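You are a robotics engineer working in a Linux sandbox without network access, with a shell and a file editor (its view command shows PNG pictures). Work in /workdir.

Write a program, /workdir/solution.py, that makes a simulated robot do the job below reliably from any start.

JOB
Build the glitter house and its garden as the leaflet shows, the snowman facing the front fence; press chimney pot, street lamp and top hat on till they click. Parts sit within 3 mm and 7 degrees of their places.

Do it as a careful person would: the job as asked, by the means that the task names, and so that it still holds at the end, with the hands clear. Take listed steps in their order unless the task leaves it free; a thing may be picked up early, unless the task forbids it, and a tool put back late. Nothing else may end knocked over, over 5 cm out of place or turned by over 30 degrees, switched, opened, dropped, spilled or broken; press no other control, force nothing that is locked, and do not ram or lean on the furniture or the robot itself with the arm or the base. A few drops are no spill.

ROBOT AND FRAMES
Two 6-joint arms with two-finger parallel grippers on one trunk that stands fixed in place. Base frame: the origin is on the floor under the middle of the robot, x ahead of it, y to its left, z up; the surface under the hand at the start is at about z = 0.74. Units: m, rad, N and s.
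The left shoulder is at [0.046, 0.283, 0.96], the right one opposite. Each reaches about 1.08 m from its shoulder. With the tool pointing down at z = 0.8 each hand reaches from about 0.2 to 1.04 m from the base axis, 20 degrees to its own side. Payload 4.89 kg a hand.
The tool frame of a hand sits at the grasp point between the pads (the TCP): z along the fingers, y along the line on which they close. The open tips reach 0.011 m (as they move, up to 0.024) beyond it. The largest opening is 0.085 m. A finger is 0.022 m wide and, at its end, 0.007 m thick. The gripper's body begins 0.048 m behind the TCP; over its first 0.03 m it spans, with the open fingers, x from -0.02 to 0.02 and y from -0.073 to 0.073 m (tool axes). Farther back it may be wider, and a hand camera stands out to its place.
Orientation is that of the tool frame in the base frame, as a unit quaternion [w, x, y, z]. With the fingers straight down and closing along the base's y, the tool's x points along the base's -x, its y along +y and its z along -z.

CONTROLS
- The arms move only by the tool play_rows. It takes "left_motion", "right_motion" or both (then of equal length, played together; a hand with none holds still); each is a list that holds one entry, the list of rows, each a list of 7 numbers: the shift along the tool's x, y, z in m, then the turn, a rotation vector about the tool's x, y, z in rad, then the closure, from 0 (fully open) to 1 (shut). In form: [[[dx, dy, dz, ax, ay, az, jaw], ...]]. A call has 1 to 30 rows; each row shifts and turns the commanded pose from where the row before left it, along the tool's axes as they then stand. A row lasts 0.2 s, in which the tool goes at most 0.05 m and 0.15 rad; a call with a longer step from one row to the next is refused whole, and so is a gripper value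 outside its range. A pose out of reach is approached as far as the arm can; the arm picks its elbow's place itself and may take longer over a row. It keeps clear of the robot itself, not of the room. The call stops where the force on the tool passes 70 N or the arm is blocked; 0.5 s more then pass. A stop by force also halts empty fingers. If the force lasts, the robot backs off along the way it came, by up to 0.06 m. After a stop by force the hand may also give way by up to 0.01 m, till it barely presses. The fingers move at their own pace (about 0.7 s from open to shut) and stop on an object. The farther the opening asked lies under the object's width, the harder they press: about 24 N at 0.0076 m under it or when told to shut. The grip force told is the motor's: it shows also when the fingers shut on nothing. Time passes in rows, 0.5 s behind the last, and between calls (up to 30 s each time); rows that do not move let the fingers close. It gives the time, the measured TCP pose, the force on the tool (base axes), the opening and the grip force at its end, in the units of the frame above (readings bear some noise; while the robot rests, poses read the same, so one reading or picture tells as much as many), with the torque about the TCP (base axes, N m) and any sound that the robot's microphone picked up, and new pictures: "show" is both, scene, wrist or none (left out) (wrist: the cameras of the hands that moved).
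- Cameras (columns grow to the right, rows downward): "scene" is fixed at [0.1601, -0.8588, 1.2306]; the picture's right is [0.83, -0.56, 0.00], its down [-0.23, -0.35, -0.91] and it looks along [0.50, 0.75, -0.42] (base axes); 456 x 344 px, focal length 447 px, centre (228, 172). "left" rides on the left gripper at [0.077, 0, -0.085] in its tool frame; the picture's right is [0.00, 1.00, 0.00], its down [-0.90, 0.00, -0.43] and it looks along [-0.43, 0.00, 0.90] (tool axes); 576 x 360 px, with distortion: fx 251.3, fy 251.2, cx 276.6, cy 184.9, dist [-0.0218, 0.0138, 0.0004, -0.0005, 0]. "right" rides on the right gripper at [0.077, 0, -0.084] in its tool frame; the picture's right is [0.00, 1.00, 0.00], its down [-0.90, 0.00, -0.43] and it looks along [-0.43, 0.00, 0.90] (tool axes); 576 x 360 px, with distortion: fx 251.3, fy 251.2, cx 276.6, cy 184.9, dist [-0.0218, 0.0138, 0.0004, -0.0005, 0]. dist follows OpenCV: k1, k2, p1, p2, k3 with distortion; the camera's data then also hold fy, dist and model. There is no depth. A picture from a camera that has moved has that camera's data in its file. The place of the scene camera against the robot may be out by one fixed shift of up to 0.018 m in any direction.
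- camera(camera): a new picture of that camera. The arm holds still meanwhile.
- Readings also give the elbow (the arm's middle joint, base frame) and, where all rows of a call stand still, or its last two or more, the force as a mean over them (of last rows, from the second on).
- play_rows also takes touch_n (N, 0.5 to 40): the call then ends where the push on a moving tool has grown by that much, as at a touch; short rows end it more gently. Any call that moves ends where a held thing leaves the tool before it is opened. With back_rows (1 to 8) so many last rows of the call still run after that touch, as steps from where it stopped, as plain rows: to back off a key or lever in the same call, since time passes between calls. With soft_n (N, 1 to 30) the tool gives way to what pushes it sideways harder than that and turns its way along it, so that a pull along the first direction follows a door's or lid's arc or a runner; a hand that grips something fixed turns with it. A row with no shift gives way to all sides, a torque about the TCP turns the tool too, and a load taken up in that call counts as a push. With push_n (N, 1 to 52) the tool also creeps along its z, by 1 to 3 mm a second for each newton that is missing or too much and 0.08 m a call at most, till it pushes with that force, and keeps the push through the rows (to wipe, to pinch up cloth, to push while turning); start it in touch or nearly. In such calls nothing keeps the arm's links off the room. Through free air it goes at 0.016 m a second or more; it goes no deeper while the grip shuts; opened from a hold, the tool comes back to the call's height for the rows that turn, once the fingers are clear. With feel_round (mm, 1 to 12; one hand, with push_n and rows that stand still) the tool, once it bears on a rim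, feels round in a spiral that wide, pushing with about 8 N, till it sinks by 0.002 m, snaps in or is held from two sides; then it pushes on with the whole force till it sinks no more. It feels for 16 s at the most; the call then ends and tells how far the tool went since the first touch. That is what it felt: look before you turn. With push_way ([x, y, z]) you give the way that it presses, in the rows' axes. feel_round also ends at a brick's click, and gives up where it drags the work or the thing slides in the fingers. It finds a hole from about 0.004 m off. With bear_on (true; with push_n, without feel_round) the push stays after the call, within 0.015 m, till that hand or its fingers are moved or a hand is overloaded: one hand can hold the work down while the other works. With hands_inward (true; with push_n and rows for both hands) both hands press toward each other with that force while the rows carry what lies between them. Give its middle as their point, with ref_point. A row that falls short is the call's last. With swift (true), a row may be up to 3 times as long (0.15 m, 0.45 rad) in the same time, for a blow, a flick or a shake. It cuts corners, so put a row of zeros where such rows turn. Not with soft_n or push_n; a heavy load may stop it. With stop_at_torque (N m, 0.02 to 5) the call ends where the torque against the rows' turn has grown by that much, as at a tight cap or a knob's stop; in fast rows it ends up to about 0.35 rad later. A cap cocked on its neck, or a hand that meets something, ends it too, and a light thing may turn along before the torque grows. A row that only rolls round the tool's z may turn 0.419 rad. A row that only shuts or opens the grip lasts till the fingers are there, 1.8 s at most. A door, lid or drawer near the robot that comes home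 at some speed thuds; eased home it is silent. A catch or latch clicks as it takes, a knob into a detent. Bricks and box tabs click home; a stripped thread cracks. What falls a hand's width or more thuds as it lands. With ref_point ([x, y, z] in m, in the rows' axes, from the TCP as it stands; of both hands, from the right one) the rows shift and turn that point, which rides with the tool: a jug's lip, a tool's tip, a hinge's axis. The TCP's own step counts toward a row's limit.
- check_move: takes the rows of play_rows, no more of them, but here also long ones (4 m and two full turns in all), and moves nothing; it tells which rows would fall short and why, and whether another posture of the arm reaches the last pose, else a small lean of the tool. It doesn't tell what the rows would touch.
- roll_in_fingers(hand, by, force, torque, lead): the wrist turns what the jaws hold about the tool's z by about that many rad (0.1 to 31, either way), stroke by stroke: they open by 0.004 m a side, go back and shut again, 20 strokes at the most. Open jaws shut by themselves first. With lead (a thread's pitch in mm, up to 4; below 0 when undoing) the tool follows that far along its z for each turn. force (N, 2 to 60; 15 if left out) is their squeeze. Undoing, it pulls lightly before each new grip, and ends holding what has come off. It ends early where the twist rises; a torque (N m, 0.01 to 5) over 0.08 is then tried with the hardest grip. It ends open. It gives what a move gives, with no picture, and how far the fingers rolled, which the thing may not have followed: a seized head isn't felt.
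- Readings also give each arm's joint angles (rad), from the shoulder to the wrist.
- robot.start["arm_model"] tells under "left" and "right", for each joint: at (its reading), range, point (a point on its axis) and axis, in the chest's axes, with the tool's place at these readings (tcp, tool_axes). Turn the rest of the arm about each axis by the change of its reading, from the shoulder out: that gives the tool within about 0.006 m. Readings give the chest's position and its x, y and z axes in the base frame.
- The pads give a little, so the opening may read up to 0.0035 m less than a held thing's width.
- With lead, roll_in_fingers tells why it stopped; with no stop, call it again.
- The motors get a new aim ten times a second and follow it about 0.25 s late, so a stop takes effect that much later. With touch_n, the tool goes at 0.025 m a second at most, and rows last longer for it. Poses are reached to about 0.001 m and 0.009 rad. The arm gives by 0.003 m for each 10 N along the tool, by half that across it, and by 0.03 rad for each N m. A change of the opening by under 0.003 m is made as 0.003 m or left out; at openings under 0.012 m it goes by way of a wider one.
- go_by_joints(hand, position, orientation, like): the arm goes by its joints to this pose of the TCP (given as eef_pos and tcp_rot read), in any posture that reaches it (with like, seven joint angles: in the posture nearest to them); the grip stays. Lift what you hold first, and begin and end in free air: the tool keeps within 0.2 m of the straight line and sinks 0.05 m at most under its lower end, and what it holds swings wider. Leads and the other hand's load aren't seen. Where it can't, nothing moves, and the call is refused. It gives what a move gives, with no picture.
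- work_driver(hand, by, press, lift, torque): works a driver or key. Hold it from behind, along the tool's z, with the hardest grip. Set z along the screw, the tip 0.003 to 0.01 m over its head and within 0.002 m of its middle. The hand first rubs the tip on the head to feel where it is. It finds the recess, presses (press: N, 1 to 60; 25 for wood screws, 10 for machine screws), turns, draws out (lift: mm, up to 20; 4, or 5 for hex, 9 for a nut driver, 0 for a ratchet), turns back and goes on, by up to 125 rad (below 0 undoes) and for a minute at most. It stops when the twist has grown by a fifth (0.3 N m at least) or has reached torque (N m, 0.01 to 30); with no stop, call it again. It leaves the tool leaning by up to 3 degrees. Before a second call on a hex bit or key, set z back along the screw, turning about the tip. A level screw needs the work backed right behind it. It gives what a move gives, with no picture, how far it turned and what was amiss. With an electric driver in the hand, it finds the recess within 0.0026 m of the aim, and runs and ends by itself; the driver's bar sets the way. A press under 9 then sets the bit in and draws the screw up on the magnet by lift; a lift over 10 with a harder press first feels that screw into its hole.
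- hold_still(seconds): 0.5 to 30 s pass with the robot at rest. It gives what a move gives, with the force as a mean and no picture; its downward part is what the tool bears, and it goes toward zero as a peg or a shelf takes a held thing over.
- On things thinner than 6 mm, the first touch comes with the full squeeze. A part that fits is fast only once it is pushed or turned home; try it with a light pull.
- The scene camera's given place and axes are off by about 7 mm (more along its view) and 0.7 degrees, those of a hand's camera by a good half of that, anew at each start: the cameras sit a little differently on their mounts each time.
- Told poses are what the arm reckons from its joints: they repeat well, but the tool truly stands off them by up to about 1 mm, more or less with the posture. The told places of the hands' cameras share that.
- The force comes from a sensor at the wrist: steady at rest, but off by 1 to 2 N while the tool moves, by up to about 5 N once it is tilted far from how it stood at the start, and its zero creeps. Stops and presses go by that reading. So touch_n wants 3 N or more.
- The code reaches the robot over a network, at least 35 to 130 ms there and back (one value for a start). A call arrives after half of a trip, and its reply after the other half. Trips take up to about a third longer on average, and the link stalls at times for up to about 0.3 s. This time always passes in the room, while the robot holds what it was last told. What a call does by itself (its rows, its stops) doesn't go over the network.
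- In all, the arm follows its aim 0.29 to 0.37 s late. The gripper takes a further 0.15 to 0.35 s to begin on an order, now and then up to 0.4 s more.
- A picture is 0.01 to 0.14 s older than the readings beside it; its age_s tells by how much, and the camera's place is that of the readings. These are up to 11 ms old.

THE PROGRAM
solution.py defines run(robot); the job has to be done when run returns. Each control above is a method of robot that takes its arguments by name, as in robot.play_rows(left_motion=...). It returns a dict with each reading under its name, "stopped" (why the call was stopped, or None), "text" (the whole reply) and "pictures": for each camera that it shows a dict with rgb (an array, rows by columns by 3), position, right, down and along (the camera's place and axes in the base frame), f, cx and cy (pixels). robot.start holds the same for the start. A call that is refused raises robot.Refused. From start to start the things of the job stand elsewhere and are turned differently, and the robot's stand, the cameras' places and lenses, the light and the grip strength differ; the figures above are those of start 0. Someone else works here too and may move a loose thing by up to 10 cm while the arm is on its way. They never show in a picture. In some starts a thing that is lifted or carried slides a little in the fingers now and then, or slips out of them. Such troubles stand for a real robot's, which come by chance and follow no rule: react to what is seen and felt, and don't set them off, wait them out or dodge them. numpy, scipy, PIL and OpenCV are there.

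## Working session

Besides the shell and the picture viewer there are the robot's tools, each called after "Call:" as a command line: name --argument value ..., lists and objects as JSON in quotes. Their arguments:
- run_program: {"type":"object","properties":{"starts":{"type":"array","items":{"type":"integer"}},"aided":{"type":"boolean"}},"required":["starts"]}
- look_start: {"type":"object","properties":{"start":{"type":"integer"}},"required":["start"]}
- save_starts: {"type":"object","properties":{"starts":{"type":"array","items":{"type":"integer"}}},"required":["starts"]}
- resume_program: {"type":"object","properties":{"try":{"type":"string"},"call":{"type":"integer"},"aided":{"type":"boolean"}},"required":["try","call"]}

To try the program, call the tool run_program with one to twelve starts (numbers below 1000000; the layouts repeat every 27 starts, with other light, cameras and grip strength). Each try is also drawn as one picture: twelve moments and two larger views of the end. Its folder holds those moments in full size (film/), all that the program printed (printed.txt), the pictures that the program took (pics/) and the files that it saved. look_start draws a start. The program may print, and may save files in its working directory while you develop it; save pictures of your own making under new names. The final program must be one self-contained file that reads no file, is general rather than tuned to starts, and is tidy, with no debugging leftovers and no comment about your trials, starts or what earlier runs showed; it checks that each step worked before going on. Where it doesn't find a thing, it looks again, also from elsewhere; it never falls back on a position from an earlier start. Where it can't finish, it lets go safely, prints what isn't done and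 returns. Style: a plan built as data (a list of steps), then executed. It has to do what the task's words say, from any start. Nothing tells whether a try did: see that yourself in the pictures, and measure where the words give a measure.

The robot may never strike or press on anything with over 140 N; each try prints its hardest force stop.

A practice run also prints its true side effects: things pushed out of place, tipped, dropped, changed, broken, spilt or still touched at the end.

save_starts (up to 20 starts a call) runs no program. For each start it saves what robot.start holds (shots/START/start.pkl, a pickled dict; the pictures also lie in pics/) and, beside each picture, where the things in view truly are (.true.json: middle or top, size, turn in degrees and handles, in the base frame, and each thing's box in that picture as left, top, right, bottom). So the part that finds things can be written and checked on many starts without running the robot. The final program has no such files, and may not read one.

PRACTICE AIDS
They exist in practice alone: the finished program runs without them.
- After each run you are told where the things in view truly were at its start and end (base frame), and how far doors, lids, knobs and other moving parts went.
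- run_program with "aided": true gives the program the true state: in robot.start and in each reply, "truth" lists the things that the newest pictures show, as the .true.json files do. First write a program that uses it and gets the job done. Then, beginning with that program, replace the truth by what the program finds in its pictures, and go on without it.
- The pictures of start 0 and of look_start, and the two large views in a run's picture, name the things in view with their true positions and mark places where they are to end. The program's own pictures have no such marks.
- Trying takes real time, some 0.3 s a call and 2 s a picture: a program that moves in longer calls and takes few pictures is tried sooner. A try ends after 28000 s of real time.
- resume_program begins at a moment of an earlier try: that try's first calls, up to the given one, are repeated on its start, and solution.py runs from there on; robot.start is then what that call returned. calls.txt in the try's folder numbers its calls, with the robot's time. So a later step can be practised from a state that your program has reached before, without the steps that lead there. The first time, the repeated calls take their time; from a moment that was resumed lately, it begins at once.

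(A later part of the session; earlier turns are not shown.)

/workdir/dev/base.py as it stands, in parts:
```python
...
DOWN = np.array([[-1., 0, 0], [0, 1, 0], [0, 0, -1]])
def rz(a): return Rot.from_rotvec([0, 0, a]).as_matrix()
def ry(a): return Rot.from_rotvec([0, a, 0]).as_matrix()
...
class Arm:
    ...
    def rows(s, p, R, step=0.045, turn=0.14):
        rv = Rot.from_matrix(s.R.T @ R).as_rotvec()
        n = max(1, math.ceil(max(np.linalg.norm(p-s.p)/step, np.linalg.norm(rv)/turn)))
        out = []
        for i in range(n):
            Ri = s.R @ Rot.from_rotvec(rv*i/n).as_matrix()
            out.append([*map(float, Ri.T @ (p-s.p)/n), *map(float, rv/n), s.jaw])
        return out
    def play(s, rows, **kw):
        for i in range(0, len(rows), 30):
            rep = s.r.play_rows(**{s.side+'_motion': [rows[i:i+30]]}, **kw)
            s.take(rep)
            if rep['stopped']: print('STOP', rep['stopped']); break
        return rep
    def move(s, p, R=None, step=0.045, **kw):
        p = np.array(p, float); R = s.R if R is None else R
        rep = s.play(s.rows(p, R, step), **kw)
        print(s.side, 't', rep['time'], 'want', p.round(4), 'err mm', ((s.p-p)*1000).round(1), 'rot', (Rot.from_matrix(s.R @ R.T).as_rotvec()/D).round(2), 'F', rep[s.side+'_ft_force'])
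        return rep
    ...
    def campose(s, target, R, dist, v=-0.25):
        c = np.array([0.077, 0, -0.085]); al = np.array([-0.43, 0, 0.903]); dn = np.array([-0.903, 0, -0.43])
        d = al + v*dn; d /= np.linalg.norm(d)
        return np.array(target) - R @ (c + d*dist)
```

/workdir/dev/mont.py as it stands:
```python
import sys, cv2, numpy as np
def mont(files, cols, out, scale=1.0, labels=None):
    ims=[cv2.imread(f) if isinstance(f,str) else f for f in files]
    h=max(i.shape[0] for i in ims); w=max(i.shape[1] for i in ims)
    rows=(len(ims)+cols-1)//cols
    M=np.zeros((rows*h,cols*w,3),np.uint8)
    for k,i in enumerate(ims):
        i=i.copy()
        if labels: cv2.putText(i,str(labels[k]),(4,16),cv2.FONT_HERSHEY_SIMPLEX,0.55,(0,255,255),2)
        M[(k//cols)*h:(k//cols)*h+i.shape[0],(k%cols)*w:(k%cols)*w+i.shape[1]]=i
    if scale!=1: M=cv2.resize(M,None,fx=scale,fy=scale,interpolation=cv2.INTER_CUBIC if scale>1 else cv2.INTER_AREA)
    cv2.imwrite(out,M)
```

Call:
run_program --starts '[0]' --aided true

```text
start 0: the program ran to its end; ended at 14 s after 8 calls; force stops 0; side effects: none; picture: runs/004_start0/film.png
truly, at the start (base frame, m): side wall middle [0.736, 0.205, 0.778], turned -90.0 degrees; side wall middle [0.666, 0.205, 0.778], turned -90.0 degrees; back gable middle [0.736, 0.112, 0.798], turned -90.0 degrees; door gable middle [0.666, 0.112, 0.798], turned -90.0 degrees; garden gate middle [0.596, 0.112, 0.772], turned -90.0 degrees; picket fence middle [0.596, 0.205, 0.769], turned -90.0 degrees; picket fence middle [0.596, 0.29, 0.769], turned -90.0 degrees; picket fence middle [0.666, 0.29, 0.769], turned -90.0 degrees; picket fence middle [0.736, 0.29, 0.769], turned -90.0 degrees; small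 glitter tree middle [0.534, -0.44, 0.777], turned -29.0 degrees; small glitter tree middle [0.733, -0.536, 0.768], turned -26.0 degrees; tall glitter tree middle [0.792, -0.415, 0.767], turned -75.0 degrees; battery tea light middle [0.604, -0.28, 0.769], turned 149.0 degrees; glitter roof middle [0.708, -0.322, 0.788], turned -90.0 degrees; snowman middle [0.601, -0.36, 0.778], turned -90.0 degrees; chimney pot middle [0.773, -0.374, 0.748], turned 173.0 degrees
truly, at the end (base frame, m): side wall middle [0.736, 0.205, 0.778], turned -90.0 degrees; side wall middle [0.666, 0.205, 0.778], turned -90.0 degrees; back gable middle [0.736, 0.112, 0.798], turned -90.0 degrees; door gable middle [0.666, 0.112, 0.798], turned -90.0 degrees; garden gate middle [0.596, 0.112, 0.772], turned -90.0 degrees; picket fence middle [0.596, 0.205, 0.769], turned -90.0 degrees; picket fence middle [0.596, 0.29, 0.769], turned -90.0 degrees; picket fence middle [0.666, 0.29, 0.769], turned -90.0 degrees; picket fence middle [0.736, 0.29, 0.769], turned -90.0 degrees; small glitter tree middle [0.534, -0.44, 0.777], turned -29.0 degrees; small glitter tree middle [0.733, -0.536, 0.768], turned -26.0 degrees; tall glitter tree middle [0.792, -0.415, 0.767], turned -75.0 degrees; battery tea light middle [0.604, -0.28, 0.769], turned 149.0 degrees; glitter roof middle [0.708, -0.322, 0.788], turned -90.0 degrees; snowman middle [0.601, -0.36, 0.778], turned -90.0 degrees; chimney pot middle [0.773, -0.374, 0.748], turned 173.0 degrees
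left t 1.7 want [0.5  0.4  1.05] err mm [-0.2  0.6 -0.4] rot [-0.23 -0.11  0.  ] F [0.1, 0.1, -0.1]
right t 3.5 want [ 0.7096 -0.03    1.0568] err mm [-0.7  0.2 -0. ] rot [-0.12 -0.03 -0.3 ] F [1.2, 0.2, -0.4]
time: 3.5
left_eef_pos: [0.5, 0.4005, 1.0496]
left_tcp_rot: [0.0, 0.0, 1.0, 0.0]
left_ft_force: [-0.1, 0.3, 0.1]
left_torque: [-0.02, -0.01, -0.01]
left_finger_gap: 0.0853
left_gripper_force: 0.1
left_joint angles: [-0.265, -0.147, 0.0, 1.946, 1.798, 1.571, -0.265]
left_elbow: [0.002, 0.397, 1.3799]
right_eef_pos: [0.7089, -0.0298, 1.0568]
right_tcp_rot: [0.383, 0.002, 0.924, -0.002]
right_ft_force: [1.2, 0.2, -0.4]
right_torque: [-0.05, 0.04, 0.01]
right_finger_gap: 0.0853
right_gripper_force: 0.0
right_joint angles: [0.468, 0.442, 0.0, 1.614, 2.782, 1.899, 0.346]
right_elbow: [0.219, -0.332, 1.344]
right joints allow a turn about the tool's z of: [2.618, -3.316]
chest position: [0.0001, 0.0, 0.9598]
chest axes: [[1.0, 0.0001, 0.0], [-0.0001, 1.0, -0.0001], [0.0, 0.0001, 1.0]]
dict_keys(['stopped', 'text', 'time', 'left_eef_pos', 'left_tcp_rot', 'left_ft_force', 'left_torque', 'left_finger_gap', 'left_gripper_force', 'left_joint angles', 'left_elbow', 'right_eef_pos', 'right_tcp_rot', 'right_ft_force', 'right_torque', 'right_finger_gap', 'right_gripper_force', 'right_joint angles', 'right_elbow', "right joints allow a turn about the tool's z of", 'chest position', 'chest axes', 'truth', 'pictures'])
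right t 5.0 want [ 0.8558 -0.12    1.0345] err mm [0.9 1.2 0.1] rot [0.31 0.35 0.14] F [0.5, 0.8, -0.8]
right t 6.8 want [0.8558 0.07   1.0345] err mm [-0.7  0.1 -1.7] rot [-0.05 -0.16  0.1 ] F [1.1, -0.1, -1.6]
right t 8.5 want [ 0.8158 -0.12    0.9645] err mm [ 0.6 -0.6  0.8] rot [ 0.12 -0.31  0.3 ] F [0.8, 0.5, -0.8]
right t 10.3 want [0.8158 0.07   0.9645] err mm [ 0.8  0.1 -0.6] rot [-0.16  0.35 -0.2 ] F [0.1, 0.5, -1.4]
right t 11.9 want [ 0.8102 -0.12    0.903 ] err mm [-0.4  0.1 -0. ] rot [ 0.08 -0.49  0.14] F [0.8, 0.8, -0.5]
right t 13.8 want [0.8102 0.07   0.903 ] err mm [ 0.4  0.2 -0.8] rot [-0.22  0.45 -0.06] F [0.7, 0.7, -0.5]
```

```bash
cd /workdir; ls runs/004_start0 runs/004_start0/*; cat runs/004_start0/calls.txt; python3 -c "
import sys,glob; sys.path.insert(0,'dev')
from mont import *
fs=sorted(glob.glob('runs/004_start0/pics/*right.png'))
print(fs)
ims=[cv2.rotate(cv2.imread(f),cv2.ROTATE_180) for f in fs[-7:]]
mont([ims[0]],1,'v/a.png',2.5)
mont([ims[2],ims[1],ims[4],ims[3],ims[6],ims[5]],2,'v/b.png',1.6)
"
```

```text
runs/004_start0/calls.txt
runs/004_start0/film.png
runs/004_start0/printed.txt
runs/004_start0/solution.py

runs/004_start0:
calls.txt
film
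film.png
pics
printed.txt
solution.py

runs/004_start0/film:
00_0s.png
01_0s.png
02_4s.png
03_4s.png
04_4s.png
05_4s.png
06_10s.png
07_10s.png
08_10s.png
09_10s.png
10_14s.png
11_14s.png

runs/004_start0/pics:
000_left.json
000_left.png
000_right.json
000_right.png
000_scene.json
000_scene.png
002_right.json
002_right.png
002_scene.json
002_scene.png
003_right.json
003_right.png
004_right.json
004_right.png
005_right.json
005_right.png
006_right.json
006_right.png
008_right.json
008_right.png
009_right.json
009_right.png
1 1.7 s play_rows
2 3.5 s play_rows
3 5.0 s play_rows
4 6.8 s play_rows
5 8.5 s play_rows
6 10.3 s play_rows
7 11.9 s play_rows
8 13.8 s play_rows
['runs/004_start0/pics/000_right.png', 'runs/004_start0/pics/002_right.png', 'runs/004_start0/pics/003_right.png', 'runs/004_start0/pics/004_right.png', 'runs/004_start0/pics/005_right.png', 'runs/004_start0/pics/006_right.png', 'runs/004_start0/pics/008_right.png', 'runs/004_start0/pics/009_right.png']
```

View /workdir/v/b.png

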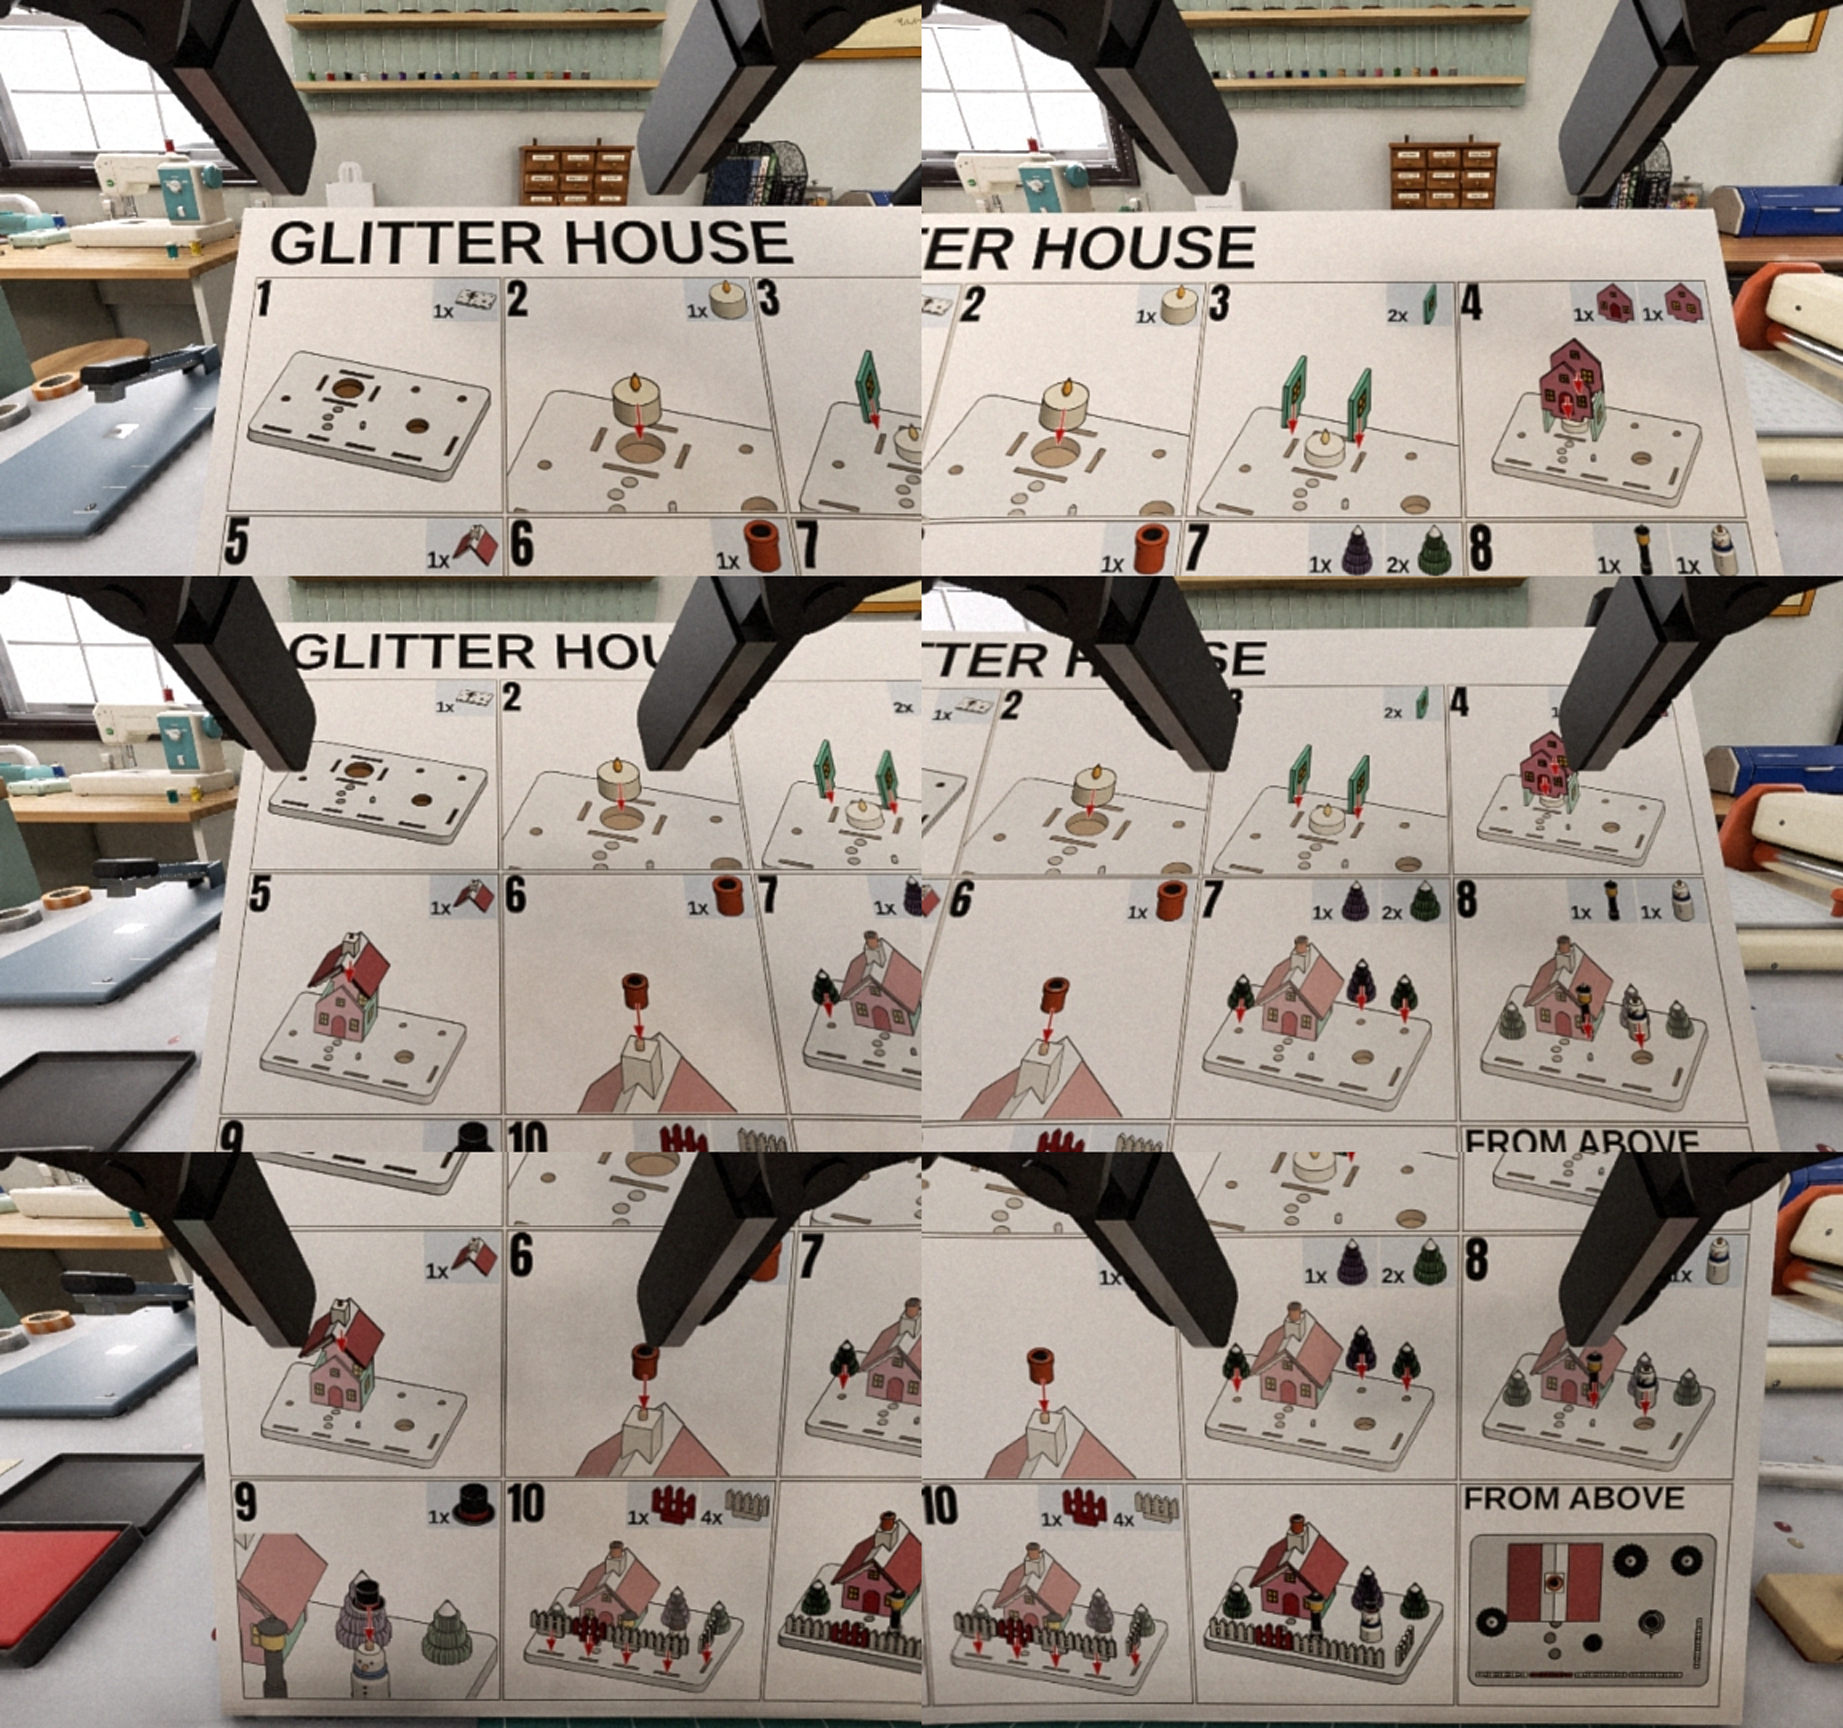

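```bash
cd /workdir; cat dev/base.py > solution.py; cat >> solution.py <<'E'
def run(robot):
    R = Arm(robot, 'right'); L = Arm(robot, 'left')
    pr = print
    def shot(A, tgt, yaw, tilt, dist, v=-0.25):
        T = rz(yaw*D) @ ry(-tilt*D) @ DOWN
        p = A.campose(tgt, T, dist, v)
        if np.linalg.norm(p[:2]-A.p[:2])>0.08 and min(p[2],A.p[2])<0.9:
            A.play(A.rows(np.array([*A.p[:2],0.92]), A.R)); A.play(A.rows(np.array([*p[:2],0.92]), T))
        rep = A.play(A.rows(p, T), show='none')
        rep = A.play([[0]*7], show='wrist')
        import json
        json.dump({k:v for k,v in rep.items() if k not in('pictures','text')}, open(f'rep_{shot.n:03d}.json','w')); shot.n+=1
        if shot.n==1: print(rep['truth'])
    shot.n=0
    L.move([0.5, 0.45, 1.05])
    c=[0.666,-0.075,0.765]
    for yaw,tilt,d in ((0,-15,0.22),(60,-10,0.22),(-60,-10,0.22),(0,15,0.22),(100,0,0.25),(-100,0,0.25)):
        shot(R,c,yaw,tilt,d)
    for t in ([0.70,-0.02,0.765],[0.62,-0.02,0.765],[0.62,-0.13,0.765],[0.70,-0.13,0.765]):
        shot(R,t,0,-15,0.14,-0.2)
    shot(R,[0.64,-0.07,0.765],0,30,0.15,-0.2)
    shot(R,[0.66,-0.07,0.765],80,30,0.19,-0.2)
    # loose parts
    shot(R,[0.60,-0.32,0.77],0,30,0.15,-0.3)
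    shot(R,[0.53,-0.31,0.755],0,-10,0.13,-0.2)
    shot(R,[0.53,-0.31,0.755],80,25,0.14,-0.25)
    shot(R,[0.534,-0.44,0.775],30,35,0.14,-0.3)
    shot(R,[0.61,-0.51,0.755],40,30,0.13,-0.25)
    shot(R,[0.708,-0.322,0.79],0,30,0.19,-0.3)
    shot(R,[0.708,-0.322,0.79],90,30,0.19,-0.3)
    shot(R,[0.708,-0.322,0.80],0,-20,0.14,-0.1)
    shot(R,[0.78,-0.40,0.76],90,15,0.17,-0.25)
    R.move([0.5,-0.4,1.05],DOWN)
    shot(L,[0.60,0.16,0.77],0,35,0.16,-0.35)
    shot(L,[0.666,0.16,0.79],0,25,0.19,-0.35)
    shot(L,[0.666,0.16,0.79],-90,25,0.22,-0.35)
    shot(L,[0.666,0.2,0.78],0,-20,0.2,-0.15)
    shot(L,[0.666,0.2,0.79],-135,25,0.22,-0.35)
E
```

```text
(no output)
```

Call:
run_program --starts '[0]' --aided true

```text
start 0: the program ran to its end; ended at 108 s after 72 calls; force stops 0; side effects: none; picture: runs/005_start0/film.png
truly, at the start (base frame, m): side wall middle [0.736, 0.205, 0.778], turned -90.0 degrees; side wall middle [0.666, 0.205, 0.778], turned -90.0 degrees; back gable middle [0.736, 0.112, 0.798], turned -90.0 degrees; door gable middle [0.666, 0.112, 0.798], turned -90.0 degrees; garden gate middle [0.596, 0.112, 0.772], turned -90.0 degrees; picket fence middle [0.596, 0.205, 0.769], turned -90.0 degrees; picket fence middle [0.596, 0.29, 0.769], turned -90.0 degrees; picket fence middle [0.666, 0.29, 0.769], turned -90.0 degrees; picket fence middle [0.736, 0.29, 0.769], turned -90.0 degrees; small glitter tree middle [0.534, -0.44, 0.777], turned -29.0 degrees; small glitter tree middle [0.733, -0.536, 0.768], turned -26.0 degrees; tall glitter tree middle [0.792, -0.415, 0.767], turned -75.0 degrees; battery tea light middle [0.604, -0.28, 0.769], turned 149.0 degrees; glitter roof middle [0.708, -0.322, 0.788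], turned -90.0 degrees; snowman middle [0.601, -0.36, 0.778], turned -90.0 degrees; chimney pot middle [0.773, -0.374, 0.748], turned 173.0 degrees
truly, at the end (base frame, m): side wall middle [0.736, 0.205, 0.778], turned -90.0 degrees; side wall middle [0.666, 0.205, 0.778], turned -90.0 degrees; back gable middle [0.736, 0.112, 0.798], turned -90.0 degrees; door gable middle [0.666, 0.112, 0.798], turned -90.0 degrees; garden gate middle [0.596, 0.112, 0.772], turned -90.0 degrees; picket fence middle [0.596, 0.205, 0.769], turned -90.0 degrees; picket fence middle [0.596, 0.29, 0.769], turned -90.0 degrees; picket fence middle [0.666, 0.29, 0.769], turned -90.0 degrees; picket fence middle [0.736, 0.29, 0.769], turned -90.0 degrees; small glitter tree middle [0.579, -0.48, 0.763], turned 90.0 degrees; small glitter tree middle [0.733, -0.536, 0.768], turned -26.0 degrees; tall glitter tree middle [0.792, -0.415, 0.767], turned -75.0 degrees; battery tea light middle [0.605, -0.278, 0.769], turned 147.0 degrees; glitter roof middle [0.708, -0.322, 0.788], turned -90.0 degrees; snowman middle [0.59, -0.32, 0.762], turned -170.0 degrees; chimney pot middle [0.773, -0.374, 0.748], turned 173.0 degrees
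.05] err mm [-0.3  0.7 -0.7] rot [-0.23 -0.11  0.  ] F [0.6, 0.3, -0.4]
[{'name': 'side wall', 'centre': [0.736, 0.205, 0.778], 'size': [0.054, 0.005, 0.058], 'yaw': -90.0, 'tilt': 0, 'foot_top_z': [0.749, 0.807]}, {'name': 'side wall', 'centre': [0.666, 0.205, 0.778], 'size': [0.054, 0.005, 0.058], 'yaw': -90.0, 'tilt': 0, 'foot_top_z': [0.749, 0.807]}, {'name': 'back gable', 'centre': [0.736, 0.112, 0.798], 'size': [0.074, 0.005, 0.097], 'yaw': -90.0, 'tilt': 0, 'foot_top_z': [0.749, 0.846]}, {'name': 'door gable', 'centre': [0.666, 0.112, 0.798], 'size': [0.074, 0.005, 0.097], 'yaw': -90.0, 'tilt': 0, 'foot_top_z': [0.749, 0.846]}, {'name': 'garden gate', 'centre': [0.596, 0.112, 0.772], 'size': [0.046, 0.005, 0.046], 'yaw': -90.0, 'tilt': 0, 'foot_top_z': [0.749, 0.795]}, {'name': 'picket fence', 'centre': [0.596, 0.205, 0.769], 'size': [0.056, 0.005, 0.039], 'yaw': -90.0, 'tilt': 0, 'foot_top_z': [0.749, 0.788]}, {'name': 'picket fence', 'centre': [0.596, 0.29, 0.769], 'size': [0.056, 0.005, 0.039], 'yaw': -90.0, 'tilt': 0, 'foot_top_z': [0.749, 0.788]}, {'name': 'picket fence', 'centre': [0.666, 0.29, 0.769], 'size': [0.056, 0.005, 0.039], 'yaw': -90.0, 'tilt': 0, 'foot_top_z': [0.749, 0.788]}, {'name': 'picket fence', 'centre': [0.736, 0.29, 0.769], 'size': [0.056, 0.005, 0.039], 'yaw': -90.0, 'tilt': 0, 'foot_top_z': [0.749, 0.788]}, {'name': 'small glitter tree', 'centre': [0.534, -0.44, 0.777], 'size': [0.033, 0.033, 0.056], 'yaw': -29.0, 'tilt': 0, 'foot_top_z': [0.749, 0.805]}, {'name': 'small glitter tree', 'centre': [0.733, -0.536, 0.768], 'size': [0.033, 0.033, 0.056], 'yaw': -26.0, 'tilt': 0, 'foot_top_z': [0.74, 0.796]}, {'name': 'tall glitter tree', 'centre': [0.792, -0.415, 0.767], 'size': [0.037, 0.037, 0.068], 'yaw': -75.0, 'tilt': 63, 'foot_top_z':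 [0.733, 0.802]}, {'name': 'battery tea light', 'centre': [0.604, -0.28, 0.769], 'size': [0.038, 0.038, 0.04], 'yaw': 149.0, 'tilt': 0, 'foot_top_z': [0.749, 0.789]}, {'name': 'glitter roof', 'centre': [0.708, -0.322, 0.788], 'size': [0.1, 0.086, 0.078], 'yaw': -90.0, 'tilt': 0, 'foot_top_z': [0.749, 0.827]}, {'name': 'snowman', 'centre': [0.601, -0.36, 0.778], 'size': [0.026, 0.026, 0.059], 'yaw': -90.0, 'tilt': 0, 'foot_top_z': [0.749, 0.808]}, {'name': 'chimney pot', 'centre': [0.773, -0.374, 0.748], 'size': [0.015, 0.015, 0.016], 'yaw': 173.0, 'tilt': 0, 'foot_top_z': [0.74, 0.756]}]
right t 87.4 want [ 0.5  -0.4   1.05] err mm [-0.1  0.1  0.8] rot [ 0.11 -0.11 -0.11] F [-0.1, 0.4, 0.4]
```

```bash
cd /workdir; ls runs/005_start0 runs/005_start0/pics | grep -v json | tr '\n' ' '; python3 -c "
import sys,glob; sys.path.insert(0,'dev')
from mont import *
fs=sorted(glob.glob('runs/005_start0/pics/*.png'))[3:]
print(len(fs))
ims=[cv2.rotate(cv2.imread(f),cv2.ROTATE_180) for f in fs]
lab=[f.split('/')[-1][:-4] for f in fs]
mont(ims[:12],3,'v/a.png',1,lab[:12])
mont(ims[12:],3,'v/b.png',1.1,lab[12:])
"
```

```text
runs/005_start0: calls.txt film film.png pics printed.txt solution.py  runs/005_start0/pics: 000_left.png 000_right.png 000_scene.png 006_right.png 008_right.png 014_right.png 016_right.png 019_right.png 021_right.png 026_right.png 028_right.png 031_right.png 035_right.png 038_right.png 040_right.png 045_right.png 048_right.png 051_right.png 056_right.png 060_right.png 065_right.png 068_right.png 070_right.png 073_right.png 079_left.png 082_left.png 084_left.png 087_left.png 089_left.png 26
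```

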